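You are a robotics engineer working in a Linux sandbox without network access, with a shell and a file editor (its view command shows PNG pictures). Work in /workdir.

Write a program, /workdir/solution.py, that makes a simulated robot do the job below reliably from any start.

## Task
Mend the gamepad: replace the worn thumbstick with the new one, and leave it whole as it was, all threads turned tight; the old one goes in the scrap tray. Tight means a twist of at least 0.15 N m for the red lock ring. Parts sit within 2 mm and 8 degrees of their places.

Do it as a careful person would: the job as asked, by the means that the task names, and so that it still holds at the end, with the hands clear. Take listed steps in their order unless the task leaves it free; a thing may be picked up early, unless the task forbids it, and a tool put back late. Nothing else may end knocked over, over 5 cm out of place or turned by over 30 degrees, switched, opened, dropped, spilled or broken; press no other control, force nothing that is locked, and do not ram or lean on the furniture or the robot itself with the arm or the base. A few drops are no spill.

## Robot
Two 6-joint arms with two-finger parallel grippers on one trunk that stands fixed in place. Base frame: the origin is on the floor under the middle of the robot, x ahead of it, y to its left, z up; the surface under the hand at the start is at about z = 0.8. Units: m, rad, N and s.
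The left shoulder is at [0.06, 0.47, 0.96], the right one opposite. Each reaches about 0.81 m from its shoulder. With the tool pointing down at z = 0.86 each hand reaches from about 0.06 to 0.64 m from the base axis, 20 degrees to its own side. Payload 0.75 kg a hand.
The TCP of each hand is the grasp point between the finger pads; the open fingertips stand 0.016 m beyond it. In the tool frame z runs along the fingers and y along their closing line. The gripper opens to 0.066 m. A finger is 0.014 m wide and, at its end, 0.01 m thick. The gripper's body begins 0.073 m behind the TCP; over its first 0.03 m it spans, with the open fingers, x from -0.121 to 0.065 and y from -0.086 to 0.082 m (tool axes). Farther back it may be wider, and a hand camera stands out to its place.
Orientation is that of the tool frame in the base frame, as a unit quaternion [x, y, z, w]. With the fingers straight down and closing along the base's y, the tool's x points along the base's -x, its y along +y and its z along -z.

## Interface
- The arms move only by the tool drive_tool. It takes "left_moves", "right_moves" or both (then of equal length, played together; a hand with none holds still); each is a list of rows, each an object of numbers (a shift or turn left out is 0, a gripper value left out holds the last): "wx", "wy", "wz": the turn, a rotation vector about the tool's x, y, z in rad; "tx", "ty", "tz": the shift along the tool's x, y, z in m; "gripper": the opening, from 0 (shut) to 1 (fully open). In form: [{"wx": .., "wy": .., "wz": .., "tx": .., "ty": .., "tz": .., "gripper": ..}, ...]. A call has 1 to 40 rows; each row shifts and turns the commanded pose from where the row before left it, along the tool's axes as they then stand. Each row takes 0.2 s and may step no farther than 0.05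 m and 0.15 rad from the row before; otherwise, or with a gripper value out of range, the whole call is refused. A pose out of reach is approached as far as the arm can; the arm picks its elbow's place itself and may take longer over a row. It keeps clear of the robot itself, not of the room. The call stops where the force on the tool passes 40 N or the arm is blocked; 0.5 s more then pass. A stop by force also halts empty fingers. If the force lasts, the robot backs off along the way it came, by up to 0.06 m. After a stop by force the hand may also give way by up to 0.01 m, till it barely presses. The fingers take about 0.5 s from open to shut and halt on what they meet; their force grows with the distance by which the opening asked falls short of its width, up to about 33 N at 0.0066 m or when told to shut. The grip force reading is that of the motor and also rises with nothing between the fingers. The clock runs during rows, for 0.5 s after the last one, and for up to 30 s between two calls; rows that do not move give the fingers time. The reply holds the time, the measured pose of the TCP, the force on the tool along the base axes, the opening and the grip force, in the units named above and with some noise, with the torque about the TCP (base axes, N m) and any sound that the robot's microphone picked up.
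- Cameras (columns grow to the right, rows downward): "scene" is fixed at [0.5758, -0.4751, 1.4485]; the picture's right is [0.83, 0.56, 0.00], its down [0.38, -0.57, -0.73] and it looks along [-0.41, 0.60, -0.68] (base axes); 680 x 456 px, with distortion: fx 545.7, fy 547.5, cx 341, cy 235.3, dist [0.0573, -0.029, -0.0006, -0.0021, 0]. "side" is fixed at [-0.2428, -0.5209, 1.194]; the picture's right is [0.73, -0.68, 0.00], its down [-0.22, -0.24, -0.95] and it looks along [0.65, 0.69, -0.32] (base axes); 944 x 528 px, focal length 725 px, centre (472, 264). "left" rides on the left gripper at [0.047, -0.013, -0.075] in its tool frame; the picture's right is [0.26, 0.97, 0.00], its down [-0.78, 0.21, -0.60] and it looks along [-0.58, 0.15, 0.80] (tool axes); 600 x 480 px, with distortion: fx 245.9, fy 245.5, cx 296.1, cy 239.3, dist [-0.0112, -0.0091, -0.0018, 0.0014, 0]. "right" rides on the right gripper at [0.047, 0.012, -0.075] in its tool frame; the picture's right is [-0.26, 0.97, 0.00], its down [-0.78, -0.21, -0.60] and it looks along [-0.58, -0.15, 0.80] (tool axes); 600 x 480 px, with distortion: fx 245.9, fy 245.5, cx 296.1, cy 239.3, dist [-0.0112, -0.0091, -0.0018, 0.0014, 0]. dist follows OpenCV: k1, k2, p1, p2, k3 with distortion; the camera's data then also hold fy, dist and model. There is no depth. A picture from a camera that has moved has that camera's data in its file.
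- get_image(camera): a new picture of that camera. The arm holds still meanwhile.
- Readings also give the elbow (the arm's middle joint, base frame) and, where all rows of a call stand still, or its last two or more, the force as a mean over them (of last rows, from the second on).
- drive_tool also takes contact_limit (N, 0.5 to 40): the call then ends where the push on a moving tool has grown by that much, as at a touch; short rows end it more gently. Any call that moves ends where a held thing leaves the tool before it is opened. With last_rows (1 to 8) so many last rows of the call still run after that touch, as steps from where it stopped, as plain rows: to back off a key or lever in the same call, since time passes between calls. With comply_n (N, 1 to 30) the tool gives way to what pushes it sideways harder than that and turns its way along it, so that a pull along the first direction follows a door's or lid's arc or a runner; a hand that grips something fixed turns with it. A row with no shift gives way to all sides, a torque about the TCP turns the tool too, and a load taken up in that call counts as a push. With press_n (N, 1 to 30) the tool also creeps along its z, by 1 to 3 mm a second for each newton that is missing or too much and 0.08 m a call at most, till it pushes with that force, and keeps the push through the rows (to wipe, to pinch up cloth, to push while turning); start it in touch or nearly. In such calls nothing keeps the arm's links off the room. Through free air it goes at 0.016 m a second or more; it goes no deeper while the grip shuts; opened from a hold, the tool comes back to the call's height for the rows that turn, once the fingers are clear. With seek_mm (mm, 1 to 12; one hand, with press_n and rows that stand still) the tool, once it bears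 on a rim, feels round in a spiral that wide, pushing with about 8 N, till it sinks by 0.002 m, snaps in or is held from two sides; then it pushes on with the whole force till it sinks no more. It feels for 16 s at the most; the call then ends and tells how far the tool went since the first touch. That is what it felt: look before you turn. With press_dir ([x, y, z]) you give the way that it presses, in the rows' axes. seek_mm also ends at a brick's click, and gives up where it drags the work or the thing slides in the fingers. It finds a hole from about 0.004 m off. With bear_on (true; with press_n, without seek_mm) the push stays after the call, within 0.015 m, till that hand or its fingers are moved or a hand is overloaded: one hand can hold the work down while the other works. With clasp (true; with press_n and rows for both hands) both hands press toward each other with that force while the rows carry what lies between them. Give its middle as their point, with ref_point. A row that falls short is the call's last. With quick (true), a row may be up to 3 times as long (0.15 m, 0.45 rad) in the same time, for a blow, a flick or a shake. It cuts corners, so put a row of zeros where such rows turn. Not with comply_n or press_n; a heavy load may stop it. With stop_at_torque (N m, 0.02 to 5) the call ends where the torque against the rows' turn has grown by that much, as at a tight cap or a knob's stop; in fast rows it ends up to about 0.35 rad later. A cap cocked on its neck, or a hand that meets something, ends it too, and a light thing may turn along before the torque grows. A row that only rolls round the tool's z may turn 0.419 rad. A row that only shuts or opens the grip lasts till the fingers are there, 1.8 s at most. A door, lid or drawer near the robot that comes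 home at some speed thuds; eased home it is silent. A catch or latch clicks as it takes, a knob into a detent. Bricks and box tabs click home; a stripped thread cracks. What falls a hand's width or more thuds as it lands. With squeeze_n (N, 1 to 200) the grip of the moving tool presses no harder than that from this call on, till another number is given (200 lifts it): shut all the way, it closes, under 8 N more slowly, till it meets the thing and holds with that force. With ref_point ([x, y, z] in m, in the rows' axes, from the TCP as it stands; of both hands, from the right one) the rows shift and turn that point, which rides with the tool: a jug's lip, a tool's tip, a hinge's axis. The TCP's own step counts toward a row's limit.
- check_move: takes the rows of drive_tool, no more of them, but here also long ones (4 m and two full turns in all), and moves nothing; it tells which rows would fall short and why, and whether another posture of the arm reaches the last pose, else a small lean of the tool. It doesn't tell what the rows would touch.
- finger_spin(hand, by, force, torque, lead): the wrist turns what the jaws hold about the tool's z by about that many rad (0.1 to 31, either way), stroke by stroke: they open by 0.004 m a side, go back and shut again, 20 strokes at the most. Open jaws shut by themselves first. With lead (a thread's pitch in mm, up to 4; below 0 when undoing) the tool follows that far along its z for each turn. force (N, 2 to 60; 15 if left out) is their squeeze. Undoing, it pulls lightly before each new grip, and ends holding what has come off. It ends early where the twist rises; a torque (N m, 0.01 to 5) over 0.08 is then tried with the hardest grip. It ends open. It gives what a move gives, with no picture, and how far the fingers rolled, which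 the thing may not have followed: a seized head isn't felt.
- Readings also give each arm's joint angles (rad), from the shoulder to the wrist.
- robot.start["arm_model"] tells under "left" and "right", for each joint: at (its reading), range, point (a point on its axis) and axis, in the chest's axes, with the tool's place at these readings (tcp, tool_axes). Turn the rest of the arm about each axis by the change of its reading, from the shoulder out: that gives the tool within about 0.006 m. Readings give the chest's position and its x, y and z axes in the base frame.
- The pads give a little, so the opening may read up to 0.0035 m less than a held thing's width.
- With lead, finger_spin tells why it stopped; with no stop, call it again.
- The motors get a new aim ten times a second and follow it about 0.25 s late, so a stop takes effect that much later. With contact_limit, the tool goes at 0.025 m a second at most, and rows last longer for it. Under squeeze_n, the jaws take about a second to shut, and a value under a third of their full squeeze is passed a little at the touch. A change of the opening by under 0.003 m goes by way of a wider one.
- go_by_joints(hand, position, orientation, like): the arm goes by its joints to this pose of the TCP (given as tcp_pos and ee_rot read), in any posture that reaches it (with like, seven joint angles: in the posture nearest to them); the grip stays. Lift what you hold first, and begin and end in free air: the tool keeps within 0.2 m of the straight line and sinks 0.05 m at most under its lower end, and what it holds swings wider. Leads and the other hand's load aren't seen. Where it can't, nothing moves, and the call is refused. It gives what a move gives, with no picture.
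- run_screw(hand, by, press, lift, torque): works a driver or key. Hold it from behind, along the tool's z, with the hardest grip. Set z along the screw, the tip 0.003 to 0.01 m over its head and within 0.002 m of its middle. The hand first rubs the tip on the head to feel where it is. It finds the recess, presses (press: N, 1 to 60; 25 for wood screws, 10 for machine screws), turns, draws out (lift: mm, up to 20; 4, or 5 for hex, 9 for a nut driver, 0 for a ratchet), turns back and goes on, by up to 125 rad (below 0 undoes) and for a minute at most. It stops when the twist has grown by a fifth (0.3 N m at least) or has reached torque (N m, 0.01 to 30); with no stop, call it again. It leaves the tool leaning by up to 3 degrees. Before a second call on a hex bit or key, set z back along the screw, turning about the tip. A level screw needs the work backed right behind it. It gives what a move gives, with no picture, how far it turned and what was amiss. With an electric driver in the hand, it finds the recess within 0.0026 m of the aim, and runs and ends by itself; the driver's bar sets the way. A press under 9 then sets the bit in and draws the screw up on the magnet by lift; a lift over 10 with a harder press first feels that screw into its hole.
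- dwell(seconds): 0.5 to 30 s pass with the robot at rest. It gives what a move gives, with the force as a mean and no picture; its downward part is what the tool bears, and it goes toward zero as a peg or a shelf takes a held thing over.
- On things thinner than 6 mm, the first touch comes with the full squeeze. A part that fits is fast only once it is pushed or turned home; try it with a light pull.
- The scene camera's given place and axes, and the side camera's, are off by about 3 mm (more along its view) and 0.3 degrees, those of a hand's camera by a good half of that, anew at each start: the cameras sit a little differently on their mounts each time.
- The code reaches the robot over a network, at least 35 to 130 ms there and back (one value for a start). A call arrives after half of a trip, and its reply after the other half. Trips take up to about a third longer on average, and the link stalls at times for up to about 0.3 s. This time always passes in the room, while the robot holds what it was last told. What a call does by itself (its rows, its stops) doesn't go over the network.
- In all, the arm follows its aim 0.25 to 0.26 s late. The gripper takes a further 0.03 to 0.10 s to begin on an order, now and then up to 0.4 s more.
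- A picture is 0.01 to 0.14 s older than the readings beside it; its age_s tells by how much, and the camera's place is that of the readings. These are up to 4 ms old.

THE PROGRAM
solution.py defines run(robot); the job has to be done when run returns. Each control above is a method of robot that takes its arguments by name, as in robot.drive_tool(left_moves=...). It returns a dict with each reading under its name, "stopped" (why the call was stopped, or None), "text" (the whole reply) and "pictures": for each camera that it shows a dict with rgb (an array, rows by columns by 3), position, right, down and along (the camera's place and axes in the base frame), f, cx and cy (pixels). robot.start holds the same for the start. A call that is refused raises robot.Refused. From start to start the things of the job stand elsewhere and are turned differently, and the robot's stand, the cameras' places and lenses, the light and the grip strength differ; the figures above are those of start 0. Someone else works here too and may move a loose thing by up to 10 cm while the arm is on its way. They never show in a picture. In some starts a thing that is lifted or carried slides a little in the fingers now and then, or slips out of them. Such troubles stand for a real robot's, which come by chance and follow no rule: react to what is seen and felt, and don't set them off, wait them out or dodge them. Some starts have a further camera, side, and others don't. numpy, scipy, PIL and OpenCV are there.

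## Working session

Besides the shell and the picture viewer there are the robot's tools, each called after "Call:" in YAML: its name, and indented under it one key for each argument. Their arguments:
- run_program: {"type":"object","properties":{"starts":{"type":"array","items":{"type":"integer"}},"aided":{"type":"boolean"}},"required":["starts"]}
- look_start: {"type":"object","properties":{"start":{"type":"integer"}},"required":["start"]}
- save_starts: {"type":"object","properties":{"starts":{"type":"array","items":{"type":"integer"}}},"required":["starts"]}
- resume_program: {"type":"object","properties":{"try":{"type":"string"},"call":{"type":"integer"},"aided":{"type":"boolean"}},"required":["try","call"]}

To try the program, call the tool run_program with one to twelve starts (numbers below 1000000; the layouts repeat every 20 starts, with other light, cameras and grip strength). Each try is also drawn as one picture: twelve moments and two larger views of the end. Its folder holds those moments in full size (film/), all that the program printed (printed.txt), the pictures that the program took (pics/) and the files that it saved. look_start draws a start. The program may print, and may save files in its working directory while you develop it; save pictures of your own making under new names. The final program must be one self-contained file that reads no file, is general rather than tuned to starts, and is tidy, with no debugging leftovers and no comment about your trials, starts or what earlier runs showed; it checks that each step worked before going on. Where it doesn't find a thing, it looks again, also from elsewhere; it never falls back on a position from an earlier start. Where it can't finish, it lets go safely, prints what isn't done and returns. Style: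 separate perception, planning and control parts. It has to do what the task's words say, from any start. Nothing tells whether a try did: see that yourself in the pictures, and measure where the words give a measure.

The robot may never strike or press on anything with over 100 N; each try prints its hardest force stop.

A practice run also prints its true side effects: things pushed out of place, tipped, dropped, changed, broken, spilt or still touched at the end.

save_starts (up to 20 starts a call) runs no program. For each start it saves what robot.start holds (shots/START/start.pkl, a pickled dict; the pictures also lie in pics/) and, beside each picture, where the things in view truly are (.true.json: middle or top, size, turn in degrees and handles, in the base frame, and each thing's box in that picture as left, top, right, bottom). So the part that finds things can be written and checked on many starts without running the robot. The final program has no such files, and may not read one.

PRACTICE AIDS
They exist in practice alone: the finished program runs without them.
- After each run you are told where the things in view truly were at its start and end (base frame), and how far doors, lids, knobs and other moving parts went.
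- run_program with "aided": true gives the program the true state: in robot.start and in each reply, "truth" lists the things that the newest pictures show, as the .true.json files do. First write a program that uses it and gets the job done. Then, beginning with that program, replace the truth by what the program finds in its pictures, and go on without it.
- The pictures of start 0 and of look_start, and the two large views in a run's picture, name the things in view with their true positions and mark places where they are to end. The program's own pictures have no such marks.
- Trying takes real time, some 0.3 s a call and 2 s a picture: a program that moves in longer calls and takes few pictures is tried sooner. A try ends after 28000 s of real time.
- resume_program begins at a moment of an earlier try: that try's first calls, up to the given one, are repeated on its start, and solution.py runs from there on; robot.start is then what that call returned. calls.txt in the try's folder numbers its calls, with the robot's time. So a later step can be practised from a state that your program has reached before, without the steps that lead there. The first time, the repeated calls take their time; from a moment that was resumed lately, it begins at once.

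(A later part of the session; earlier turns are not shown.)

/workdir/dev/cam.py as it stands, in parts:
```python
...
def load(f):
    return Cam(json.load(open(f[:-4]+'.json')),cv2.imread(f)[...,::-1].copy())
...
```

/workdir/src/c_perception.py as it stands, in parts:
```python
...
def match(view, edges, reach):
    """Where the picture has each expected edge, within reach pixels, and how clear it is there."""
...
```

```bash
cd /workdir && awk '$1>=296 && $1<=460' runs/037_start142/trace.txt | grep -v ' pic ' | cut -c1-125
```

```text
296    r [ -44.8 -224.8  130. ] h89 l12 err [-0.2 -0.3  0.3]  F [ 0.2 -0.8 -2.3] op65.7 
296 plan new thumbstick left 4.72 [   7.5 -163.3   27. ] h34.7 s177.2 [ 68.5 135.   26.4] h-0.0 s180.0
297    r [ -75.  -495.1  251.5] h-0 l1 err [-0.9 -1.1  0.6]  F [-2.  -1.8 -0.1] op65.7 
298    l [-71.3 307.4 253.7] h0 l1 err [0. 0. 0.] push0 F [3.5 0.2 0.9] op65.9 
299    l [   7.4 -163.7   73.5] h-145 l3 err [-0.2 -0.3 -0.5]  F [-0.2  1.4 -0.3] op65.9 
300   fit new thumbstick 0.77 98 [  -1.8 -172.9    7.5] h-7.4 s86.9 [ 3.7 -1.6  0.4 -0.4 -3.2  0. ]
301    l [   9.4 -165.9   42.4] h-144 l4 err [ 1.3 -1.  -3.8]  F [ 1.3 -3.2  0.5] op65.9 
302    l [   8.4 -163.3   41.8] h-145 l4 err [ 0.3  1.8 -4.4]  F [-1.5  4.1 -0.4] op65.9 
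303    l [   7.4 -161.8   35.7] h-145 l4 err [ -0.7   3.1 -10.5]  F [-2.3  4.4 -2.7] op65.9 
304    l [   8.2 -163.8   40.7] h-145 l4 err [ 0.1  1.1 -5.5]  F [  5.5 -14.8   0.6] op65.9 
305    l [   8.4 -164.6   44.5] h-145 l4 err [ 0.4  0.3 -1.7]  F [-1.   2.6 -0.4] op65.9 
306   fit new thumbstick 0.80 120 [  -2.1 -172.4    8.3] h-3.8 s87.4 [-0.8  0.5 -0.   0.6  0.5  0.8]
307    l [   8.8 -165.    46.1] h-145 l5 err [0. 0. 0.] push0 F [-6.1 14.5 -0.9] op31.9 
308    l [   6.4 -166.3   37.7] h-145 l4 err [-1.6 -1.5  0.8]  F [-7.  15.  -1.1] op31.9 
309    l [   7.9 -164.9   39.2] h-145 l4 err [-0.1  0.   1.5]  F [-3.3  7.5  0.6] op31.9 
310    l [   8.9 -164.3   35.5] h-145 l4 err [ 0.9  0.5 -1.3]  F [-2.9  7.4 -0.7] op31.9 
311    l [   7.3 -165.2   36. ] h-145 l4 err [-0.5 -0.6  0.5]  F [-2.8  7.1 -0.9] op31.9 
312    l [   8.5 -167.6   35.9] h-145 l4 err [ 0.6 -2.7  2.4] push0 F [ 1.6 -3.6  2.7] op31.9 
313    l [   6.7 -163.6   28.1] h-145 l4 err [-0.7  1.3 -3.5] push-1 F [-2.6  4.5  2.2] op31.9 
314    l [   8.2 -166.1   24.2] h-145 l4 err [ 0.2 -1.1 -1.4] push0 F [-4.6  8.6  0.6] op31.9 
315    l [   9.1 -167.3   26.4] h-145 l4 err [ 0.9 -1.2  2.1] push0 F [ 2.5 -5.6  1. ] op31.9 
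316    l [   9.3 -166.6   28.6] h-145 l4 err [ 1.3 -1.5  3.8]  F [ 2.1 -1.5  1.5] op31.9 
317    l [  10.  -167.2   29.2] h-145 l4 err [ 2.1 -2.   4.5]  F [ 2.7 -4.7  0.9] op31.9 
318    l [   7.9 -164.3   15.8] h-145 l3 err [-0.1  0.4 -9.1]  F [  9.9 -20.5  -1.1] op31.8 
319    l [   8.2 -165.1   21.3] h-145 l3 err [ 0.2 -0.3 -3.6]  F [-3.4  8.8 -1.7] op31.9 
320    l [   9.7 -167.2   30. ] h-145 l4 err [ 1.6 -2.3  5.2]  F [-1.   1.8  0.7] op31.9 
321    l [   8.  -165.4   18.1] h-146 l3 err [-0.  -0.7 -6.8]  F [  7.3 -16.6  -1.8] op31.9 
322    l [   7.2 -163.8   19.4] h-145 l3 err [-0.8  1.  -5.5]  F [-3.1  7.7 -2.1] op31.9 
323    l [   7.5 -164.5   20.6] h-145 l3 err [0. 0. 0.] push0 F [ 4.  -9.1  0.1] op20.5 
323 TRUTH new thumbstick [  13. -159.   11.] 214.00 90
324    l [   8.8 -166.6   41.1] h-145 l3 err [ 1.3 -2.1  0.5]  F [  5.4 -12.3  -0.1] op20.1 
325    l [  10.7 -169.3   79.4] h-145 l4 err [ 1.9 -2.8  8.3]  F [-1.5  3.7  1.4] op20.1 
326   fit new thumbstick 0.70 129 [   1.  -177.    67.9] h-47.8 s89.5 [-0.8 -0.3  0.2 -0.2  2.1 -0.2]
327    l [ 66.8 134.9  77.5] h-180 l2 err [-0.7 -0.3  5.7]  F [-1.9  1.1 -2. ] op20.1 
328   fit new thumbstick 0.79 130 [ 54.4 134.4  65.5] h-35.7 s88.5 [ 0.5 -0.  -0.  -0.1 -1.2 -0.2]
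329    l [ 68.2 133.8  35.2] h-180 l1 err [-0.  -0.8  3.4]  F [-1.  -0.1 -2.1] op20.1 
330    l [ 68.9 133.4  35.6] h180 l1 err [ 0.7 -1.5  3.8]  F [-3.8  2.9 -0.9] op20.1 
331    l [ 68.8 133.4  35.7] h180 l1 err [ 0.6 -1.4  3.9]  F [-1.7  1.3 -2.6] op20.1 
332    l [ 68.2 133.   34.4] h-180 l1 err [-0.  -1.8  2.6]  F [-1.3  0.1 -2. ] op20.1 
333   fit new thumbstick 0.85 131 [ 55.6 132.7  22.8] h-74.4 s89.7 [-0.1  0.1  0.1  0.  -0.2  0.1]
333 aside [1.  1.1 0. ] -5.41
333 TRUTH new thumbstick [ 78. 133.  23.] 180.00 92
334    l [ 67.7 131.3  33.3] h-180 l1 err [ 0.2 -2.2  1.5] push0 F [-3.1  2.   1.4] op20.1 
335    l [ 67.1 130.1  32.1] h-180 l1 err [ 0.1 -1.7  1.4] push0 F [ 0.9 -0.5  2. ] op20.1 
336    l [ 67.5 128.9  31.2] h-179 l1 err [ 1.  -1.7  1.6] push0 F [ 1.1 -0.8  1.6] op20.1 
337    l [ 67.3 128.5  29.6] h-179 l1 err [ 0.4 -0.9  0.9] push0 F [-0.1  1.1  2.2] op20.1 
338    l [ 66.7 128.   28. ] h-179 l1 err [ 0.1 -1.   1. ] push0 F [-2.1  1.8  1.5] op20.1 
339    l [ 66.8 128.   28. ] h-179 l1 err [ 0.4 -0.2  1.2] push0 F [-3.9  3.4  0.9] op20.1 
340    l [ 67.3 127.4  28. ] h-179 l2 err [ 1.4 -1.2  2. ] push-1 F [ 2.4 -1.4  3.7] op20.1 
341    l [ 66.6 128.   26.1] h-179 l2 err [ 0.6 -0.4  1. ] push-2 F [ 1.3 -0.9  3.4] op20.1 
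342    l [ 66.4 127.   26. ] h-179 l2 err [-0.3 -1.1 -0.1] push0 F [ 3.6 -1.9 -2.6] op20.1 
343    l [ 68.7 129.3  25.4] h-179 l2 err [ 1.  -0.2  1.9] push0 F [ 2.8 -2.4  2.2] op20.1 
344    l [ 67.9 131.   23.5] h-178 l2 err [ 0.2 -0.7  0.6] push0 F [ 2.1 -2.1  2.6] op20.1 
345    l [ 69.  132.6  23.1] h-178 l2 err [ 1.3 -0.8  2.2] push0 F [ 1.7 -2.   3.8] op20.1 
346    l [ 67.9 133.6  21.5] h-178 l2 err [ 0.7 -1.8  1.8] push-1 F [ 3.2 -2.9  4.4] op20.1 
347    l [ 68.  133.7  21.4] h-178 l2 err [ 0.3 -2.3  2.5] push0 F [-0.7  0.3  6.3] op20.1 
348    l [ 68.2 133.6  21.3] h-178 l2 err [ 1.1 -2.8  3.3] push-1 F [-1.1  1.3  7.7] op20.1 
349    l [ 68.3 133.6  21.3] h-178 l2 err [ 1.7 -3.2  4.3] push-2 F [ 3.1 -2.6  9.9] op20.1 
350    l [ 68.3 133.7  21.6] h-177 l2 err [ 2.2 -3.5  5.4] push-3 F [-2.1  0.9 10.5] op20.1 
351    l [ 69.  133.7  21.9] h-177 l2 err [ 0.7 -0.1  0.3] push0 F [ 3.  -2.1 -2.6] op20.1 
352   fit new thumbstick 0.82 130 [ 56.5 132.6  10.4] h-72.3 s89.3 [-0.   0.2  0.1  0.3 -0.5  0.4]
352 put new thumbstick height 0.02 [-1.5  2.4 -0. ]
352 TRUTH new thumbstick [ 78. 133.  11.] 182.00 92
353    l [ 69.1 133.6  22.1] h-177 l3 err [ 0.1 -0.1  0.2] push0 F [ 2.7 -2.1 -2.4] op20.1 
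354    l [ 69.7 133.   22.1] h-177 l3 err [0. 0. 0.] push0 F [ 5.1 -3.6 -3. ] op33.2 
355    l [ 71.5 130.9  48.6] h-177 l4 err [ 1.8 -2.1  4.5]  F [ 1.9 -0.2 -2.1] op33.2 
356   fit new thumbstick 0.89 119 [ 56.3 132.3   9. ] h-15.8 s87.4 [ 1.5 -0.1 -0.3 -0.1 -1.9  1.7]
356 TRUTH new thumbstick [ 78. 133.  10.] 182.00 90
357    l [ 72.2 131.   69.7] h-177 l4 err [0.7 0.1 3.1]  F [ 1.2 -1.9 -1.3] op33.2 
357 TROUBLE no hand can take the new thumbstick to its place
358    l [ 72.2 131.   69.8] h-177 l4 err [-0.  -0.   0.1] push0 F [ 2.4 -2.  -1.5] op33.2 
359    l [ 72.3 130.9  70. ] h-177 l4 err [ 0.1 -0.1  0.2] push0 F [ 1.5 -2.7 -3.2] op33.2 
360    l [ 72.4 130.9  70.2] h-177 l4 err [0. 0. 0.] push0 F [ 1.5 -0.5 -1.9] op41.1 
361    l [ 73.  130.8  70.3] h-177 l5 err [ 0.6 -0.1  0.1]  F [ 4.1 -2.9 -1.5] op41.1 
362    r [ -74.6 -494.2  251.9] h-0 l2 err [-0.1  0.6  0.8] push0 F [1.8 2.6 2.7] op65.7 
363    r [ -75.  -493.8  252.3] h-0 l2 err [-0.3  0.4  0.4] push0 F [3.6 2.4 2.1] op65.7 
364    r [ -75.  -493.8  253.2] h-0 l3 err [-0.   0.1  0.9]  F [4.1 1.7 2.4] op65.7 
364 plan new thumbstick left 1.26 [ 85.2 133.9  24.1] h1.9 s137.6 [-13.2  25.3  48.6] h0.3 s134.7
365    l [ 73.1 130.8  70.9] h-177 l5 err [0. 0. 0.] push0 F [-1.3  2.1 -0.6] op66.0 
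366    l [ 86.2 133.9  67.5] h-178 l42 err [ 1.  -0.   2.4]  F [-8.2  4.3 -2.1] op66.0 
367   fit new thumbstick 0.88 125 [ 56.2 132.6   9.8] h-21.6 s89.3 [-0.8  0.2 -0.1  0.4  1.9  0.5]
368    l [ 87.1 133.2  46. ] h-178 l44 err [ 1.7 -0.6  0.1]  F [ 4.  -2.1 -0.7] op66.0 
369    l [ 86.8 133.3  46.2] h-178 l44 err [ 1.2 -0.5  0.2]  F [ 0.4 -0.3 -0.9] op66.0 
370   fit new thumbstick 0.90 128 [ 56.7 132.4  10.3] h-32.5 s89.1 [-0.5 -0.2  0.5 -0.3 -0.2 -0.3]
371    l [ 86.6 133.3  45.8] h-178 l44 err [0. 0. 0.] push0 F [ 9.5 -4.4 -2.1] op32.2 
372    l [ 85.9 133.2  37.2] h-178 l44 err [-0.1 -0.7  0.6]  F [ 2.5 -0.3  0.2] op32.2 
373    l [ 86.2 132.6  35. ] h-178 l44 err [ 0.3 -1.3  0.3] push0 F [0.2 0.1 3.4] op32.2 
374    l [ 85.1 133.3  32.4] h-178 l44 err [-0.8 -0.7 -0.1] push0 F [ 2.4 -1.9  1.6] op32.2 
375    l [ 85.3 133.3  29.6] h-178 l44 err [-0.5 -0.6 -0.3] push0 F [-1.   0.6  2.9] op32.2 
376    l [ 84.5 133.6  25.7] h-178 l44 err [-1.4 -0.4 -1.4] push0 F [-6.   2.7  3.2] op32.2 
377    l [ 85.9 132.7  24.5] h-177 l44 err [ 0.  -1.3 -0.1] push0 F [-0.5  0.3  1.4] op32.2 
378    l [ 85.9 132.7  24.5] h-177 l44 err [-0. -0.  0.] push0 F [-0.8  0.2 -1.3] op32.2 
379    l [ 86.  132.7  24.6] h-178 l44 err [ 0.2 -1.4  0.1]  F [-1.8  1.5 -0.2] op32.2 
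380    l [ 86.4 133.8  25.4] h-178 l44 err [ 0.4 -0.2  0.9]  F [-6.6  3.8 -0.2] op32.2 
381    l [ 86.5 133.8  25.7] h-178 l44 err [0. 0. 0.] push0 F [-0.5  0.8 -0.5] op20.1 
381 TRUTH new thumbstick [ 78. 133.  11.] 182.00 90
382    l [ 86.1 133.1  44.5] h-179 l44 err [-0.3 -0.7 -1.2]  F [ 1.7 -0.7 -1.7] op20.1 
383    l [ 86.3 132.6  74.4] h-179 l44 err [ 0.2 -0.5 -0.1]  F [ 4.4 -2.2 -1.5] op20.1 
384   fit new thumbstick 0.77 92 [ 56.6 132.1  60.5] h-132.2 s91.5 [-1.5  1.4  0.1  2.1  2.4 -0.3]
385    l [-14.4  25.2  87.4] h-177 l48 err [-0.3  0.1  1.6]  F [ 0.8 -1.1 -1.9] op20.1 
386   fit new thumbstick 0.83 93 [ 0.9 24.3 58.2] h1.7 s1.9 [ 0.3 -0.9 -0.  -1.3  0.3  1.5]
386   fit gamepad 0.95 180 [-1.6  1.7 -0.2] h-0.0 s0.4 [-2.5  2.6  2.6  0.5  0.7 -0. ]
387    l [-16.1  26.3  60.4] h180 l48 err [ 0.2 -1.1  0. ]  F [ 1.4 -4.5 -4.7] op20.1 
388    l [-15.8  27.7  61.6] h180 l48 err [0.6 0.4 1.2]  F [ 0.9 -0.3 -1.6] op20.1 
389    l [-16.3  26.7  61.2] h179 l48 err [ 0.2 -0.5  0.9]  F [-0.5  0.2 -1.2] op20.1 
390   fit new thumbstick 0.88 92 [-1.2 26.  31.8] h-0.3 s0.5 [-0.1 -0.4 -0.1 -0.7  0.3 -0.4]
390   fit gamepad 0.96 354 [-1.9  1.9 -0.3] h0.1 s0.6 [-0.2  0.3 -0.1  0.2  0.1  0.1]
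390 aside [-0.3  0.8  0. ] -3.52
391    l [-16.1  28.   62.1] h179 l48 err [0.5 0.6 0.9]  F [ 0.   0.3 -2.1] op20.1 
392    l [-16.7  27.3  60. ] h178 l48 err [-0.  -0.2 -0.3]  F [-0.3  1.1 -2.8] op20.1 
393   fit new thumbstick 0.88 90 [-1.4 26.9 30.6] h-0.4 s0.5 [ 0.1  0.  -0.1  0.  -0.2  0.1]
393   fit gamepad 0.96 363 [-1.6  1.6 -0. ] h-0.1 s0.4 [ 0.3 -0.3  0.3 -0.1 -0.2 -0.2]
393 aside [0.1 0.  0. ] -2.14
393 TRUTH new thumbstick [-1. 26. 51.] 179.00 1
394    l [-16.8  27.8  56.9] h178 l48 err [ 0.  -0.1 -0.7] push0 F [-1.8  6.4  2.4] op20.1 
395    l [-16.8  27.5  57. ] h178 l48 err [ 0.1 -0.6  1. ] push0 F [-0.9  4.2  3. ] op20.1 
396    l [-16.9  27.4  56.9] h178 l48 err [ 1.  -1.3  2.8] push-1 F [-0.5  3.9  4.3] op20.1 
397    l [-16.9  27.3  56.9] h178 l48 err [ 2.2 -2.3  4.7] push-2 F [-1.8  3.5  4. ] op20.1 
398    l [-16.9  27.2  57. ] h178 l48 err [ 3.2 -3.2  6.5] push-3 F [-0.5  3.2  4. ] op20.1 
399    l [-15.   24.2  61.2] h176 l50 err [ 1.8 -3.   4.2] push0 F [ 0.6 -0.3 -5.1] op20.1 
400   fit new thumbstick 0.84 92 [ 0.9 23.8 32. ] h-1.1 s1.8 [-0.   0.  -0.1  0.1  0.2  0.5]
400   fit gamepad 0.96 341 [-1.3  0.3 -0.1] h-0.1 s0.5 [ 0.3 -1.3 -0.1  0.   0.1 -0.1]
400 put new thumbstick height 15.99 [ -2.1   2.4 -16. ]
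400 TRUTH new thumbstick [ 1. 23. 53.] 177.00 2
401    l [-14.1  22.8  66.8] h177 l51 err [ 2.9 -2.7  5.7]  F [ 0.9 -0.1 -6.4] op20.1 
402    l [-13.7  20.9  72.4] h178 l50 err [ 2.3 -5.  11.6]  F [-1.8  3.8 -0.6] op20.1 
403    l [-13.4  21.8  69.9] h178 l49 err [ 2.7 -4.2  9.2]  F [ 0.1  1.  -2.5] op20.1 
404    l [-13.5  22.7  66.8] h177 l49 err [ 2.6 -3.3  6.1]  F [-0.1 -1.7 -4.1] op20.1 
405    l [-12.2  22.3  67.3] h178 l49 err [ 3.9 -3.7  6.5]  F [-0.3 -0.9 -1.9] op20.1 
406    l [-12.9  22.7  66.1] h177 l49 err [ 3.2 -3.3  5.4]  F [ 0.1 -0.5 -3.5] op20.1 
407    l [-12.6  24.2  66.3] h178 l49 err [ 3.4 -1.7  5.6]  F [ 0.5  2.2 -1.3] op20.1 
408   fit new thumbstick 0.89 91 [ 3.  23.8 37.1] h-0.8 s1.1 [ 0.   0.2  0.1  0.3 -0.2 -0.1]
408   fit gamepad 0.96 299 [-1.5  0.5 -0.1] h-0.2 s0.5 [-0.2  0.2 -0.  -0.1  0.1 -0. ]
408 aside [-3.7  0.1  0. ] -8.78
409    l [-13.2  24.5  64.2] h178 l48 err [ 2.8 -1.7  3.5]  F [ 1.6 -1.6 -5.2] op20.1 
410    l [-14.2  23.6  63.9] h178 l48 err [ 1.9 -2.7  3.3]  F [-0.3  2.  -4.1] op20.1 
411    l [-13.7  22.5  64.5] h178 l49 err [ 2.4 -3.8  3.9]  F [ 0.1 -2.5 -3.8] op20.1 
412    l [-14.7  24.6  62.6] h178 l48 err [ 1.4 -1.7  2. ]  F [ 0.4 -1.2 -4.5] op20.1 
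413    l [-14.2  24.2  65.3] h178 l49 err [ 2.2 -2.1  4.8]  F [ 0.5 -2.6 -3.8] op20.1 
414    l [-14.5  21.2  65.4] h179 l48 err [ 1.6 -5.   4.8]  F [ 1.7 -5.4 -3.3] op20.1 
415    l [-13.4  24.2  63.5] h178 l48 err [ 2.6 -2.   2.9]  F [ 0.  -0.8 -4.1] op20.1 
416   fit new thumbstick 0.85 92 [ 1.8 23.5 34.2] h-1.3 s0.3 [-0.1  0.1  0.2  0.1  0.  -0.2]
416   fit gamepad 0.96 326 [-1.4  0.6 -0.1] h-0.2 s0.5 [ 0.2  0.   0.   0.2 -0.  -0.1]
416 aside [-2.4  1.2  0. ] -5.81
417    l [-12.4  22.   66.6] h179 l49 err [ 3.4 -4.   6.1]  F [ 2.1 -6.4 -1.8] op20.1 
418    l [-14.5  24.4  63.4] h178 l48 err [ 1.3 -1.7  2.9]  F [ 0.7 -2.  -4.1] op20.1 
419    l [-16.   23.   65.3] h178 l49 err [ 0.1 -3.   4.9]  F [ 1.3 -3.1 -1.8] op20.1 
420    l [-13.9  23.   63.7] h178 l49 err [ 1.9 -3.   3.2]  F [ 1.3 -5.5 -4.2] op20.1 
421    l [-14.7  24.9  62.1] h177 l48 err [ 1.1 -1.1  1.6]  F [ 0.8 -2.7 -3. ] op20.1 
422    l [-14.2  23.7  64.9] h178 l49 err [ 1.9 -2.3  4.5]  F [-0.1  0.3 -3. ] op20.1 
423    l [-13.5  21.4  65.2] h178 l49 err [ 2.3 -4.6  4.7]  F [ 0.8 -4.5 -3.1] op20.1 
424   fit new thumbstick 0.91 92 [ 1.8 20.7 36. ] h-1.3 s0.4 [-0.   0.1 -0.1  0.2  0.1 -0.2]
424   fit gamepad 0.96 309 [-1.7  0.4 -0.2] h-0.1 s0.6 [-0.3 -0.1 -0.1 -0.1  0.2  0.2]
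424 aside [-2.7  3.4  0. ] -7.66
425    l [-14.2  24.3  63.4] h179 l48 err [ 1.9 -1.6  2.9]  F [ 0.6 -0.3 -2.7] op20.1 
426    l [-14.7  23.2  63.7] h178 l49 err [ 1.8 -2.5  3.4]  F [-0.4  0.5 -2.8] op20.1 
427    l [-14.7  21.4  68.8] h180 l49 err [ 1.4 -4.4  8.3]  F [-0.6 -0.6 -0.6] op20.1 
428    l [-13.1  23.6  65.4] h179 l48 err [ 3.  -2.3  4.9]  F [ 1.3 -2.9 -1.9] op20.1 
429    l [-14.3  23.6  64.3] h179 l48 err [ 1.8 -2.3  3.8]  F [ 0.9 -2.5 -1.4] op20.1 
430    l [-14.7  23.6  63.9] h179 l48 err [ 1.4 -2.3  3.4]  F [ 0.4 -2.3 -3.3] op20.1 
431    l [-14.3  24.3  64.1] h179 l48 err [ 1.7 -1.6  3.6]  F [ 0.   1.5 -3. ] op20.1 
432   fit new thumbstick 0.86 91 [ 0.8 23.8 34.8] h-0.6 s0.2 [-0.1 -0.1 -0.  -0.2  0.1  0.1]
432   fit gamepad 0.97 327 [-1.   0.7  0.3] h-0.2 s0.5 [ 0.7  0.2  0.5  0.1 -0.2 -0.1]
432 aside [-1.2  1.   0. ] -6.00
433    l [-13.6  23.8  64.8] h178 l49 err [ 2.1 -2.1  4. ]  F [-0.8  0.3 -1.6] op20.1 
434    l [-14.8  22.7  63.4] h178 l49 err [ 0.8 -3.4  2.4]  F [ 0.  -3.7 -4.3] op20.1 
435    l [-13.2  23.9  63.7] h178 l49 err [ 2.3 -2.2  2.7]  F [ 0.1 -2.1 -3.7] op20.1 
436    l [-14.1  24.6  62.9] h177 l48 err [ 1.5 -1.5  1.9]  F [ 0.5  1.7 -4.4] op20.1 
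437    l [-14.5  25.   64. ] h177 l49 err [ 1.2 -0.9  3.2]  F [-0.3  1.3 -3.7] op20.1 
438    l [-14.8  23.6  65. ] h177 l49 err [ 1.1 -2.3  4.3]  F [ 0.9 -1.1 -2.9] op20.1 
439    l [-15.1  23.6  62.6] h178 l49 err [ 0.5 -2.5  1.7]  F [ 0.1  0.8 -3.1] op20.1 
440   fit new thumbstick 0.81 93 [ 0.2 22.6 33.2] h-1.6 s0.4 [ 0.1 -0.4 -0.1 -0.6  0.  -0.6]
440   fit gamepad 0.97 341 [-1.5  0.4 -0.3] h-0.2 s0.5 [-0.5 -0.3 -0.6 -0.1  0.1 -0.1]
440 aside [-1.1  2.1  0. ] -5.00
440 TRUTH new thumbstick [ 1. 22. 54.] 178.00 1
441    l [-14.2  22.2  63. ] h178 l49 err [ 1.  -2.   2.8] push0 F [-1.3  3.7  3. ] op20.1 
442    l [-14.2  22.9  60.5] h177 l49 err [ 1.1 -0.9  1.9] push-1 F [-0.6  2.4  2. ] op20.1 
443    l [-12.7  21.   61.9] h176 l49 err [ 1.7 -2.5  3.8] push0 F [-1.6  1.1  3.6] op20.1 
444    l [-12.4  20.7  61.6] h176 l50 err [ 1.3 -1.9  4.1] push-1 F [-0.2  0.   2.6] op20.1 
445    l [-12.4  20.8  61.4] h176 l50 err [ 2.2 -2.5  6. ] push-2 F [-1.2 -0.6  3.1] op20.1 
446    l [-13.   21.5  60.1] h175 l49 err [ 2.6 -2.9  6.9] push-3 F [-0.1  3.6  2.1] op20.1 
447    l [-10.8  18.8  63.2] h174 l50 err [ 2.3 -3.4  5.6] push0 F [-1.5  6.9  1.1] op20.1 
448    l [-10.7  18.7  63.3] h174 l50 err [ 1.2 -1.7  4.5] push-1 F [-2.6  4.5  1.3] op20.1 
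449    l [-10.7  18.9  63. ] h173 l50 err [ 2.2 -2.4  6. ] push-2 F [-1.2  5.1  2.2] op20.1 
450    l [-11.1  19.7  62.1] h173 l50 err [ 2.7 -2.8  7.3] push-3 F [-0.9  2.6  2.2] op20.1 
451    l [-9.6 18.7 63.8] h171 l51 err [ 1.6 -1.6  4.2] push0 F [-4.3  6.5  0.6] op20.1 
452    l [-6.8 14.2 69.4] h169 l52 err [ 2.8 -4.5  5.6] push0 F [-0.2  0.8 -5.4] op20.1 
453   fit new thumbstick 0.86 97 [10.3 13.8 40.9] h-5.9 s4.9 [-0.1  0.3 -0.2  0.7  0.5  0.6]
453   fit gamepad 0.95 216 [-0.9  0.5 -0.8] h-0.6 s0.4 [ 0.7  0.1 -0.5  0.  -0.2 -0.4]
453 put new thumbstick height 25.60 [-10.8  12.6 -25.6]
453 TRUTH new thumbstick [10. 12. 62.] 173.00 5
454    l [-9.5 18.8 75.4] h179 l51 err [ 5.1 -7.5 15.4]  F [-0.3  1.2  0.4] op20.1 
455    l [-11.2  20.5  68.3] h178 l50 err [ 3.4 -5.7  8.4]  F [-0.3  2.6 -1.8] op20.1 
456    l [-11.2  20.5  68.2] h178 l50 err [ 3.4 -5.7  8.3]  F [-0.1 -1.4 -2.4] op20.1 
457    l [-11.3  21.6  66.5] h177 l50 err [ 3.3 -4.6  6.6]  F [ 0.2 -1.9 -4.8] op20.1 
458    l [-11.2  21.8  66.8] h177 l50 err [ 3.4 -4.5  6.9]  F [ 0.5  1.5 -3.6] op20.1 
459    l [-11.   22.3  65.9] h177 l50 err [ 3.6 -3.9  6. ]  F [-0.3 -0.9 -4.5] op20.1 
460    l [-11.3  23.3  65.5] h177 l50 err [ 3.3 -3.   5.6]  F [ 0.4 -1.3 -5.3] op20.1 
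```

```bash
cd /workdir && ls -la runs/037_*/log.pkl runs/036_*/log.pkl; head -c 1500 runs/037_start142/calls.txt; echo; sed -n 392,403p runs/037_start142/calls.txt | cut -c1-400; python dev/t_sync.py
```

```text
-rw-r--r-- 1 agent agent 37272743 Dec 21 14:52 runs/036_start101/log.pkl
-rw-r--r-- 1 agent agent 21374847 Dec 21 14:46 runs/036_start102/log.pkl
-rw-r--r-- 1 agent agent 38649878 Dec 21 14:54 runs/036_start108/log.pkl
-rw-r--r-- 1 agent agent 37736868 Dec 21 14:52 runs/036_start111/log.pkl
-rw-r--r-- 1 agent agent 40450786 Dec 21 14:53 runs/036_start112/log.pkl
-rw-r--r-- 1 agent agent 38764165 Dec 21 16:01 runs/037_start125/log.pkl
-rw-r--r-- 1 agent agent 38096328 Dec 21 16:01 runs/037_start126/log.pkl
-rw-r--r-- 1 agent agent 37546101 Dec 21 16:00 runs/037_start127/log.pkl
-rw-r--r-- 1 agent agent 30329535 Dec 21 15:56 runs/037_start129/log.pkl
-rw-r--r-- 1 agent agent 29205629 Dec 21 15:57 runs/037_start130/log.pkl
-rw-r--r-- 1 agent agent 38607438 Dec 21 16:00 runs/037_start138/log.pkl
-rw-r--r-- 1 agent agent 33952942 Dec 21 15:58 runs/037_start139/log.pkl
1 6.8 s drive_tool
2 9.8 s drive_tool
3 10.0 s get_image
4 13.5 s drive_tool
5 13.7 s get_image
6 17.9 s drive_tool
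7 18.1 s get_image
8 24.1 s drive_tool
9 24.2 s get_image
10 29.3 s drive_tool
11 32.9 s drive_tool
12 33.1 s get_image
13 37.4 s drive_tool
14 37.6 s get_image
15 44.8 s drive_tool
16 44.9 s get_image
17 47.6 s drive_tool
18 47.8 s get_image
19 64.0 s drive_tool
20 70.5 s drive_tool
21 70.6 s get_image
22 72.5 s drive_tool
23 74.3 s drive_tool
24 75.7 s drive_tool
25 77.0 s drive_tool
26 78.3 s drive_tool
27 79.7 s drive_tool
28 81.0 s drive_tool
29 82.3 s drive_tool
30 83.3 s drive_tool
31 84.2 s drive_tool
32 85.1 s drive_tool
33 86.0 s drive_tool
34 86.8 s drive_tool
35 87.7 s drive_tool
36 88.6 s drive_tool
37 89.5 s drive_tool
38 90.4 s drive_tool
39 91.2 s drive_tool
40 92.3 s drive_tool
41 97.2 s drive_tool
42 97.3 s get_image
43 99.2 s drive_tool
44 100.5 s drive_tool
45 100.7 s get_image
46 102.2 s drive_tool
47 103.5 s drive_tool
48 104.7 s drive_tool
49 105.7 s drive_tool
50 106.5 s drive_tool
51 107.4 s drive_tool
52 108.3 s drive_tool
53 109.2 s drive_tool
54 110.1 s drive_tool
55 111.0 s drive_tool
56 111.9 s drive_tool
57 113.2 s drive_tool
58 114.6 s drive_tool
59 114.9 s get_image
60 116.8 s drive_tool
61 117.7 s drive_tool
62 118.5 s drive_tool
63 119.4 s drive_tool
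64 120.2 s drive_tool
65 121.1 s drive_tool
66 122.0 s drive_tool
67 122.9 s drive_tool
68 123.8 s drive_tool
69 124.7 s drive_tool
70 124.9 s get_image
71 128.5 s drive_tool
72 13
392 620.0 s drive_tool
393 620.2 s get_image
394 621.6 s drive_tool
395 622.5 s drive_tool
396 623.4 s drive_tool
397 624.3 s drive_tool
398 625.1 s drive_tool
399 626.0 s drive_tool
400 626.2 s get_image
401 627.9 s drive_tool
402 629.4 s drive_tool
403 631.1 s drive_tool
start 0
 before     mean [ 3.54 -2.22  1.44  4.71 -7.81 -0.29] sd [ 6.75  6.96  5.44 21.78 19.05  4.49] sd d [ 2.64 10.36  4.63  4.42  4.21  4.78]
 after stop mean [  0.88  -0.11  -7.32  -7.26  -3.75 -20.87] sd [ 7.    6.15  9.56 14.08 24.42  5.11] sd d [2.91 8.85 7.33 2.58 4.11 6.18]
 slope [0.63 0.48 0.83 4.41 2.6  0.48]
start 3
 before     mean [-1.75 -4.62 -4.02  1.43 -3.7  -0.92] sd [ 6.64  6.35  5.39 14.78 19.26  4.07] sd d [2.05 9.28 3.95 2.94 3.56 3.49]
 after stop mean [  2.08   1.61  -1.35  -3.19  11.18 -21.06] sd [ 6.38  6.18  7.47  9.28 21.45  5.95] sd d [3.61 7.73 3.27 2.06 3.2  6.57]
 slope [0.58 0.43 0.68 1.94 2.35 0.48]
start 17
 before     mean [ 0.18 -3.94  4.43  4.84  0.26 -1.21] sd [ 6.61  7.82  8.07 19.82 25.3   4.  ] sd d [ 2.4  11.03  5.54  4.03  4.26  4.12]
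 after stop mean [ 1.   -0.8  -5.96  1.77 -8.37 -7.76] sd [ 6.29  8.48  9.26 10.99 31.71  3.07] sd d [ 1.69 12.61  7.02  3.42  4.44  5.61]
 slope [0.25 0.42 0.45 3.9  2.6  0.28]
start 14
 before     mean [ 0.59 -6.06  4.29  1.92  0.44 -4.81] sd [ 5.78  5.76  5.32 12.82 14.1   5.13] sd d [2.63 8.03 4.73 4.15 3.78 4.46]
 after stop mean [  0.41  -2.79  -5.32  -1.96  -9.14 -12.9 ] sd [ 5.12  6.01  4.9   9.74 15.35  5.02] sd d [2.25 6.67 4.29 2.2  3.07 5.2 ]
 slope [0.51 0.4  0.39 0.48 1.73 0.22]
```

```bash
cd /workdir && cat > dev/texts.py <<'EOF'
import pickle,glob,re,sys,collections
for f in sorted(glob.glob(f'/workdir/runs/{sys.argv[1]}*/log.pkl')):
    L=pickle.load(open(f,'rb')); keys=collections.Counter()
    for n,(nm,kw,r) in enumerate(L[1:],1):
        if nm!='drive_tool': continue
        for k in r: keys[k]+=1
        for l in r['text'].split('\n'):
            if not re.match(r'(t|left_\w+|right_\w+|left_joint angles|right_joint angles|chest position|chest axes|heard):',l) and 'joints allow' not in l and 'mean' not in l: print(f.split('/')[-2],n,l[:230])
print(keys)
EOF
python dev/texts.py 03[567] | grep -v 'torque against'
```

```text
035_start0 519 stopped in row 7 (left hand): the torque grew by the amount asked; the commanded pose is now the measured one
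035_start14 496 stopped in row 6 (left hand): the torque grew by the amount asked; the commanded pose is now the measured one
035_start17 500 stopped in row 6 (left hand): the torque grew by the amount asked; the commanded pose is now the measured one
035_start3 491 stopped in row 7 (left hand): the torque grew by the amount asked; the commanded pose is now the measured one
036_start101 483 stopped in row 7 (left hand): the torque grew by the amount asked; the commanded pose is now the measured one
036_start108 514 stopped in row 7 (left hand): the torque grew by the amount asked; the commanded pose is now the measured one
036_start111 487 stopped in row 8 (left hand): the torque grew by the amount asked; the commanded pose is now the measured one
036_start112 534 stopped in row 7 (left hand): the torque grew by the amount asked; the commanded pose is now the measured one
037_start125 500 stopped in row 6 (left hand): the torque grew by the amount asked; the commanded pose is now the measured one
037_start126 499 stopped in row 12 (left hand): the torque grew by the amount asked; the commanded pose is now the measured one
037_start127 502 stopped in row 7 (left hand): the torque grew by the amount asked; the commanded pose is now the measured one
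037_start129 198 left hand out of reach, approached as far as the arm can: row 1 (row 1: joint 2 at its end (1 is at the shoulder); short by 0.004 m and 0.0 rad)
037_start129 202 stops so far: 1, the hardest at 40 N
037_start129 202 stopped in row 16 (left hand): the force on the tool passed its limit at 40 N (the readings are from after the stop); the commanded pose is now the measured one
037_start129 203 stops so far: 1, the hardest at 40 N
037_start129 204 stops so far: 1, the hardest at 40 N
037_start129 205 stops so far: 1, the hardest at 40 N
037_start129 206 stops so far: 1, the hardest at 40 N
037_start129 207 stops so far: 1, the hardest at 40 N
037_start129 208 stops so far: 1, the hardest at 40 N
037_start129 209 stops so far: 1, the hardest at 40 N
037_start129 210 stops so far: 1, the hardest at 40 N
037_start129 212 stops so far: 1, the hardest at 40 N
037_start129 213 stops so far: 1, the hardest at 40 N
037_start129 214 stops so far: 1, the hardest at 40 N
037_start129 215 stops so far: 1, the hardest at 40 N
037_start129 216 stops so far: 1, the hardest at 40 N
037_start129 217 stops so far: 1, the hardest at 40 N
037_start129 218 stops so far: 1, the hardest at 40 N
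037_start129 219 stops so far: 1, the hardest at 40 N
037_start129 220 stops so far: 1, the hardest at 40 N
037_start129 221 stops so far: 1, the hardest at 40 N
037_start129 222 stops so far: 1, the hardest at 40 N
037_start129 223 stops so far: 1, the hardest at 40 N
037_start129 224 stops so far: 1, the hardest at 40 N
037_start129 225 stops so far: 1, the hardest at 40 N
037_start129 226 stops so far: 1, the hardest at 40 N
037_start129 227 stops so far: 1, the hardest at 40 N
037_start129 228 stops so far: 1, the hardest at 40 N
037_start129 229 stops so far: 1, the hardest at 40 N
037_start129 231 stops so far: 1, the hardest at 40 N
037_start129 232 stops so far: 1, the hardest at 40 N
037_start129 234 stops so far: 1, the hardest at 40 N
037_start129 235 stops so far: 1, the hardest at 40 N
037_start129 236 stops so far: 1, the hardest at 40 N
037_start129 237 stops so far: 1, the hardest at 40 N
037_start129 238 stops so far: 1, the hardest at 40 N
037_start129 239 stops so far: 1, the hardest at 40 N
037_start129 240 stops so far: 1, the hardest at 40 N
037_start129 241 stops so far: 1, the hardest at 40 N
037_start129 242 stops so far: 1, the hardest at 40 N
037_start129 243 stops so far: 1, the hardest at 40 N
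037_start129 244 stops so far: 1, the hardest at 40 N
037_start129 245 stops so far: 1, the hardest at 40 N
037_start129 246 stops so far: 1, the hardest at 40 N
037_start129 247 stops so far: 1, the hardest at 40 N
037_start129 248 stops so far: 1, the hardest at 40 N
037_start129 249 stops so far: 1, the hardest at 40 N
037_start129 250 stops so far: 1, the hardest at 40 N
037_start129 251 stops so far: 1, the hardest at 40 N
037_start129 252 stops so far: 1, the hardest at 40 N
037_start129 253 stops so far: 1, the hardest at 40 N
037_start129 255 stops so far: 1, the hardest at 40 N
037_start129 256 stops so far: 1, the hardest at 40 N
037_start129 257 stops so far: 1, the hardest at 40 N
037_start129 258 stops so far: 1, the hardest at 40 N
037_start129 259 stops so far: 1, the hardest at 40 N
037_start129 260 stops so far: 1, the hardest at 40 N
037_start129 261 stops so far: 1, the hardest at 40 N
037_start129 262 stops so far: 1, the hardest at 40 N
037_start129 263 stops so far: 1, the hardest at 40 N
037_start129 264 stops so far: 1, the hardest at 40 N
037_start129 265 stops so far: 1, the hardest at 40 N
037_start129 266 stops so far: 1, the hardest at 40 N
037_start129 267 stops so far: 1, the hardest at 40 N
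037_start129 269 stops so far: 1, the hardest at 40 N
037_start129 270 stops so far: 1, the hardest at 40 N
037_start129 271 stops so far: 1, the hardest at 40 N
037_start129 272 stops so far: 1, the hardest at 40 N
037_start129 274 stops so far: 1, the hardest at 40 N
037_start129 276 stops so far: 1, the hardest at 40 N
037_start129 277 stops so far: 1, the hardest at 40 N
037_start129 279 stops so far: 1, the hardest at 40 N
037_start129 280 stops so far: 1, the hardest at 40 N
037_start129 281 stops so far: 1, the hardest at 40 N
037_start129 282 stops so far: 1, the hardest at 40 N
037_start129 283 stops so far: 1, the hardest at 40 N
037_start129 284 stops so far: 1, the hardest at 40 N
037_start129 285 stops so far: 1, the hardest at 40 N
037_start129 286 stops so far: 1, the hardest at 40 N
037_start129 287 stops so far: 1, the hardest at 40 N
037_start129 288 stops so far: 1, the hardest at 40 N
037_start129 289 stops so far: 1, the hardest at 40 N
037_start129 290 stops so far: 1, the hardest at 40 N
037_start129 291 stops so far: 1, the hardest at 40 N
037_start129 292 stops so far: 1, the hardest at 40 N
037_start129 293 stops so far: 1, the hardest at 40 N
037_start129 295 stops so far: 1, the hardest at 40 N
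037_start129 296 stops so far: 1, the hardest at 40 N
037_start129 297 stops so far: 1, the hardest at 40 N
037_start129 298 stops so far: 1, the hardest at 40 N
037_start129 299 stops so far: 1, the hardest at 40 N
037_start129 301 stops so far: 1, the hardest at 40 N
037_start129 302 stops so far: 1, the hardest at 40 N
037_start129 303 stops so far: 1, the hardest at 40 N
037_start129 305 stops so far: 1, the hardest at 40 N
037_start129 306 stops so far: 1, the hardest at 40 N
037_start129 307 stops so far: 1, the hardest at 40 N
037_start129 308 stops so far: 1, the hardest at 40 N
037_start129 309 stops so far: 1, the hardest at 40 N
037_start129 310 stops so far: 1, the hardest at 40 N
037_start129 311 stops so far: 1, the hardest at 40 N
037_start129 313 stops so far: 1, the hardest at 40 N
037_start129 315 stops so far: 1, the hardest at 40 N
037_start129 317 stops so far: 1, the hardest at 40 N
037_start129 319 stops so far: 1, the hardest at 40 N
037_start129 320 stops so far: 1, the hardest at 40 N
037_start129 321 stops so far: 1, the hardest at 40 N
037_start129 323 stops so far: 1, the hardest at 40 N
037_start129 324 stops so far: 1, the hardest at 40 N
037_start129 325 stops so far: 1, the hardest at 40 N
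037_start129 326 stops so far: 1, the hardest at 40 N
037_start129 327 stops so far: 1, the hardest at 40 N
037_start129 328 stops so far: 1, the hardest at 40 N
037_start129 329 stops so far: 1, the hardest at 40 N
037_start129 330 stops so far: 1, the hardest at 40 N
037_start129 331 stops so far: 1, the hardest at 40 N
037_start129 332 stops so far: 1, the hardest at 40 N
037_start129 333 stops so far: 1, the hardest at 40 N
037_start129 334 stops so far: 1, the hardest at 40 N
037_start129 335 stops so far: 1, the hardest at 40 N
037_start129 336 stops so far: 1, the hardest at 40 N
037_start129 337 stops so far: 1, the hardest at 40 N
037_start129 339 stops so far: 1, the hardest at 40 N
037_start129 341 stops so far: 1, the hardest at 40 N
037_start129 342 stops so far: 1, the hardest at 40 N
037_start129 344 stops so far: 1, the hardest at 40 N
037_start129 345 stops so far: 1, the hardest at 40 N
037_start129 346 stops so far: 1, the hardest at 40 N
037_start129 347 stops so far: 1, the hardest at 40 N
037_start129 348 stops so far: 1, the hardest at 40 N
037_start129 349 stops so far: 1, the hardest at 40 N
037_start129 350 stops so far: 1, the hardest at 40 N
037_start129 351 stops so far: 1, the hardest at 40 N
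037_start129 352 stops so far: 1, the hardest at 40 N
037_start129 353 stops so far: 1, the hardest at 40 N
037_start129 354 stops so far: 1, the hardest at 40 N
037_start129 355 stops so far: 1, the hardest at 40 N
037_start129 356 stops so far: 1, the hardest at 40 N
037_start129 357 stops so far: 1, the hardest at 40 N
037_start129 358 stops so far: 1, the hardest at 40 N
037_start129 360 stops so far: 1, the hardest at 40 N
037_start129 361 stops so far: 1, the hardest at 40 N
037_start129 362 stops so far: 1, the hardest at 40 N
037_start129 364 stops so far: 1, the hardest at 40 N
037_start129 365 stops so far: 1, the hardest at 40 N
037_start129 366 stops so far: 1, the hardest at 40 N
037_start129 368 stops so far: 1, the hardest at 40 N
037_start129 369 stops so far: 1, the hardest at 40 N
037_start129 370 stops so far: 1, the hardest at 40 N
037_start129 371 stops so far: 1, the hardest at 40 N
037_start129 372 stops so far: 1, the hardest at 40 N
037_start129 373 stops so far: 1, the hardest at 40 N
037_start129 374 stops so far: 1, the hardest at 40 N
037_start129 375 stops so far: 1, the hardest at 40 N
037_start129 376 stops so far: 1, the hardest at 40 N
037_start129 377 stops so far: 1, the hardest at 40 N
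037_start129 378 stops so far: 1, the hardest at 40 N
037_start129 379 stops so far: 1, the hardest at 40 N
037_start129 380 stops so far: 1, the hardest at 40 N
037_start129 381 stops so far: 1, the hardest at 40 N
037_start129 382 stops so far: 1, the hardest at 40 N
037_start129 383 stops so far: 1, the hardest at 40 N
037_start129 384 stops so far: 1, the hardest at 40 N
037_start129 385 stops so far: 1, the hardest at 40 N
037_start129 387 stops so far: 1, the hardest at 40 N
037_start129 388 stops so far: 1, the hardest at 40 N
037_start129 389 stops so far: 1, the hardest at 40 N
037_start129 391 stops so far: 1, the hardest at 40 N
037_start129 393 stops so far: 1, the hardest at 40 N
037_start129 394 stops so far: 1, the hardest at 40 N
037_start129 395 stops so far: 1, the hardest at 40 N
037_start129 396 stops so far: 1, the hardest at 40 N
037_start129 397 stops so far: 1, the hardest at 40 N
037_start129 398 stops so far: 1, the hardest at 40 N
037_start129 399 stops so far: 1, the hardest at 40 N
037_start129 400 stops so far: 1, the hardest at 40 N
037_start129 401 stops so far: 1, the hardest at 40 N
037_start129 402 stops so far: 1, the hardest at 40 N
037_start129 403 stops so far: 1, the hardest at 40 N
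037_start129 404 stops so far: 1, the hardest at 40 N
037_start129 405 stops so far: 1, the hardest at 40 N
037_start129 406 stops so far: 1, the hardest at 40 N
037_start129 407 stops so far: 1, the hardest at 40 N
037_start129 409 stops so far: 1, the hardest at 40 N
037_start129 410 stops so far: 1, the hardest at 40 N
037_start129 411 stops so far: 1, the hardest at 40 N
037_start129 413 stops so far: 1, the hardest at 40 N
037_start129 414 stops so far: 1, the hardest at 40 N
037_start129 415 stops so far: 1, the hardest at 40 N
037_start129 416 stops so far: 1, the hardest at 40 N
037_start129 417 stops so far: 1, the hardest at 40 N
037_start129 418 stops so far: 1, the hardest at 40 N
037_start129 419 stops so far: 1, the hardest at 40 N
037_start129 420 stops so far: 1, the hardest at 40 N
037_start129 421 stops so far: 1, the hardest at 40 N
037_start129 422 stops so far: 1, the hardest at 40 N
037_start129 423 stops so far: 1, the hardest at 40 N
037_start129 424 stops so far: 1, the hardest at 40 N
037_start129 425 stops so far: 1, the hardest at 40 N
037_start129 426 stops so far: 1, the hardest at 40 N
037_start129 428 stops so far: 1, the hardest at 40 N
037_start129 429 stops so far: 1, the hardest at 40 N
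037_start129 431 stops so far: 1, the hardest at 40 N
037_start129 432 stops so far: 1, the hardest at 40 N
037_start129 433 stops so far: 1, the hardest at 40 N
037_start129 434 stops so far: 1, the hardest at 40 N
037_start129 435 stops so far: 1, the hardest at 40 N
037_start129 436 stops so far: 1, the hardest at 40 N
037_start129 437 stops so far: 1, the hardest at 40 N
037_start129 439 stops so far: 1, the hardest at 40 N
037_start129 441 stops so far: 1, the hardest at 40 N
037_start129 443 stops so far: 1, the hardest at 40 N
037_start129 444 stops so far: 1, the hardest at 40 N
037_start129 445 stops so far: 1, the hardest at 40 N
037_start129 446 stops so far: 1, the hardest at 40 N
037_start129 447 stops so far: 1, the hardest at 40 N
037_start129 448 stops so far: 1, the hardest at 40 N
037_start129 449 stops so far: 1, the hardest at 40 N
037_start129 450 stops so far: 1, the hardest at 40 N
037_start129 451 stops so far: 1, the hardest at 40 N
037_start129 452 stops so far: 1, the hardest at 40 N
037_start129 453 stops so far: 1, the hardest at 40 N
037_start129 454 stops so far: 1, the hardest at 40 N
037_start129 455 stops so far: 1, the hardest at 40 N
037_start129 456 stops so far: 1, the hardest at 40 N
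037_start129 457 stops so far: 1, the hardest at 40 N
037_start129 458 stops so far: 1, the hardest at 40 N
037_start129 459 stops so far: 1, the hardest at 40 N
037_start129 460 stops so far: 1, the hardest at 40 N
037_start129 461 stops so far: 1, the hardest at 40 N
037_start129 462 stops so far: 1, the hardest at 40 N
037_start129 463 stops so far: 1, the hardest at 40 N
037_start129 464 stops so far: 1, the hardest at 40 N
037_start129 465 stops so far: 1, the hardest at 40 N
037_start129 466 stops so far: 1, the hardest at 40 N
037_start129 467 stops so far: 1, the hardest at 40 N
037_start129 468 stops so far: 1, the hardest at 40 N
037_start129 469 stops so far: 1, the hardest at 40 N
037_start129 470 stops so far: 1, the hardest at 40 N
037_start129 471 stops so far: 1, the hardest at 40 N
037_start129 472 stops so far: 1, the hardest at 40 N
037_start129 473 stops so far: 1, the hardest at 40 N
037_start129 474 stops so far: 1, the hardest at 40 N
037_start129 475 stops so far: 1, the hardest at 40 N
037_start129 476 stops so far: 1, the hardest at 40 N
037_start129 477 stops so far: 1, the hardest at 40 N
037_start129 478 stops so far: 1, the hardest at 40 N
037_start129 479 stops so far: 1, the hardest at 40 N
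037_start129 480 stops so far: 1, the hardest at 40 N
037_start129 481 stops so far: 1, the hardest at 40 N
037_start129 482 stops so far: 1, the hardest at 40 N
037_start129 483 stops so far: 1, the hardest at 40 N
037_start129 484 stops so far: 1, the hardest at 40 N
037_start129 485 stops so far: 1, the hardest at 40 N
037_start129 486 stops so far: 1, the hardest at 40 N
037_start129 487 stops so far: 1, the hardest at 40 N
037_start129 488 stops so far: 1, the hardest at 40 N
037_start129 489 stops so far: 1, the hardest at 40 N
037_start129 490 stops so far: 1, the hardest at 40 N
037_start129 491 stops so far: 1, the hardest at 40 N
037_start129 492 stops so far: 1, the hardest at 40 N
037_start129 493 stops so far: 1, the hardest at 40 N
037_start129 494 stops so far: 1, the hardest at 40 N
037_start130 87 stopped in row 1 (left hand): the held thing left the tool; the commanded pose is now the measured one
037_start138 525 stopped in row 7 (left hand): the torque grew by the amount asked; the commanded pose is now the measured one
037_start139 94 stopped in row 8 (left hand): the held thing left the tool; the commanded pose is now the measured one
Counter({'stopped': 504, 'text': 504, 't': 504, 'left_tcp_pos': 504, 'left_ee_rot': 504, 'left_ft_force': 504, 'left_torque': 504, 'left_opening': 504, 'left_finger_force': 504, 'left_joint angles': 504, 'left_elbow': 504, 'right_tcp_pos': 504, 'right_ee_rot': 504, 'right_ft_force': 504, 'right_torque': 504, 'right_opening': 504, 'right_finger_force': 504, 'right_joint angles': 504, 'right_elbow': 504, 'chest position': 504, 'chest axes': 504, 'truth': 504, 'pictures': 504, "left joints allow a turn about the tool's z of": 355, "right joints allow a turn about the tool's z of": 149, 'left_mean force': 63, 'right_mean force':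 63, 'heard': 2, 'stopped in row 8 (left hand)': 1})
```

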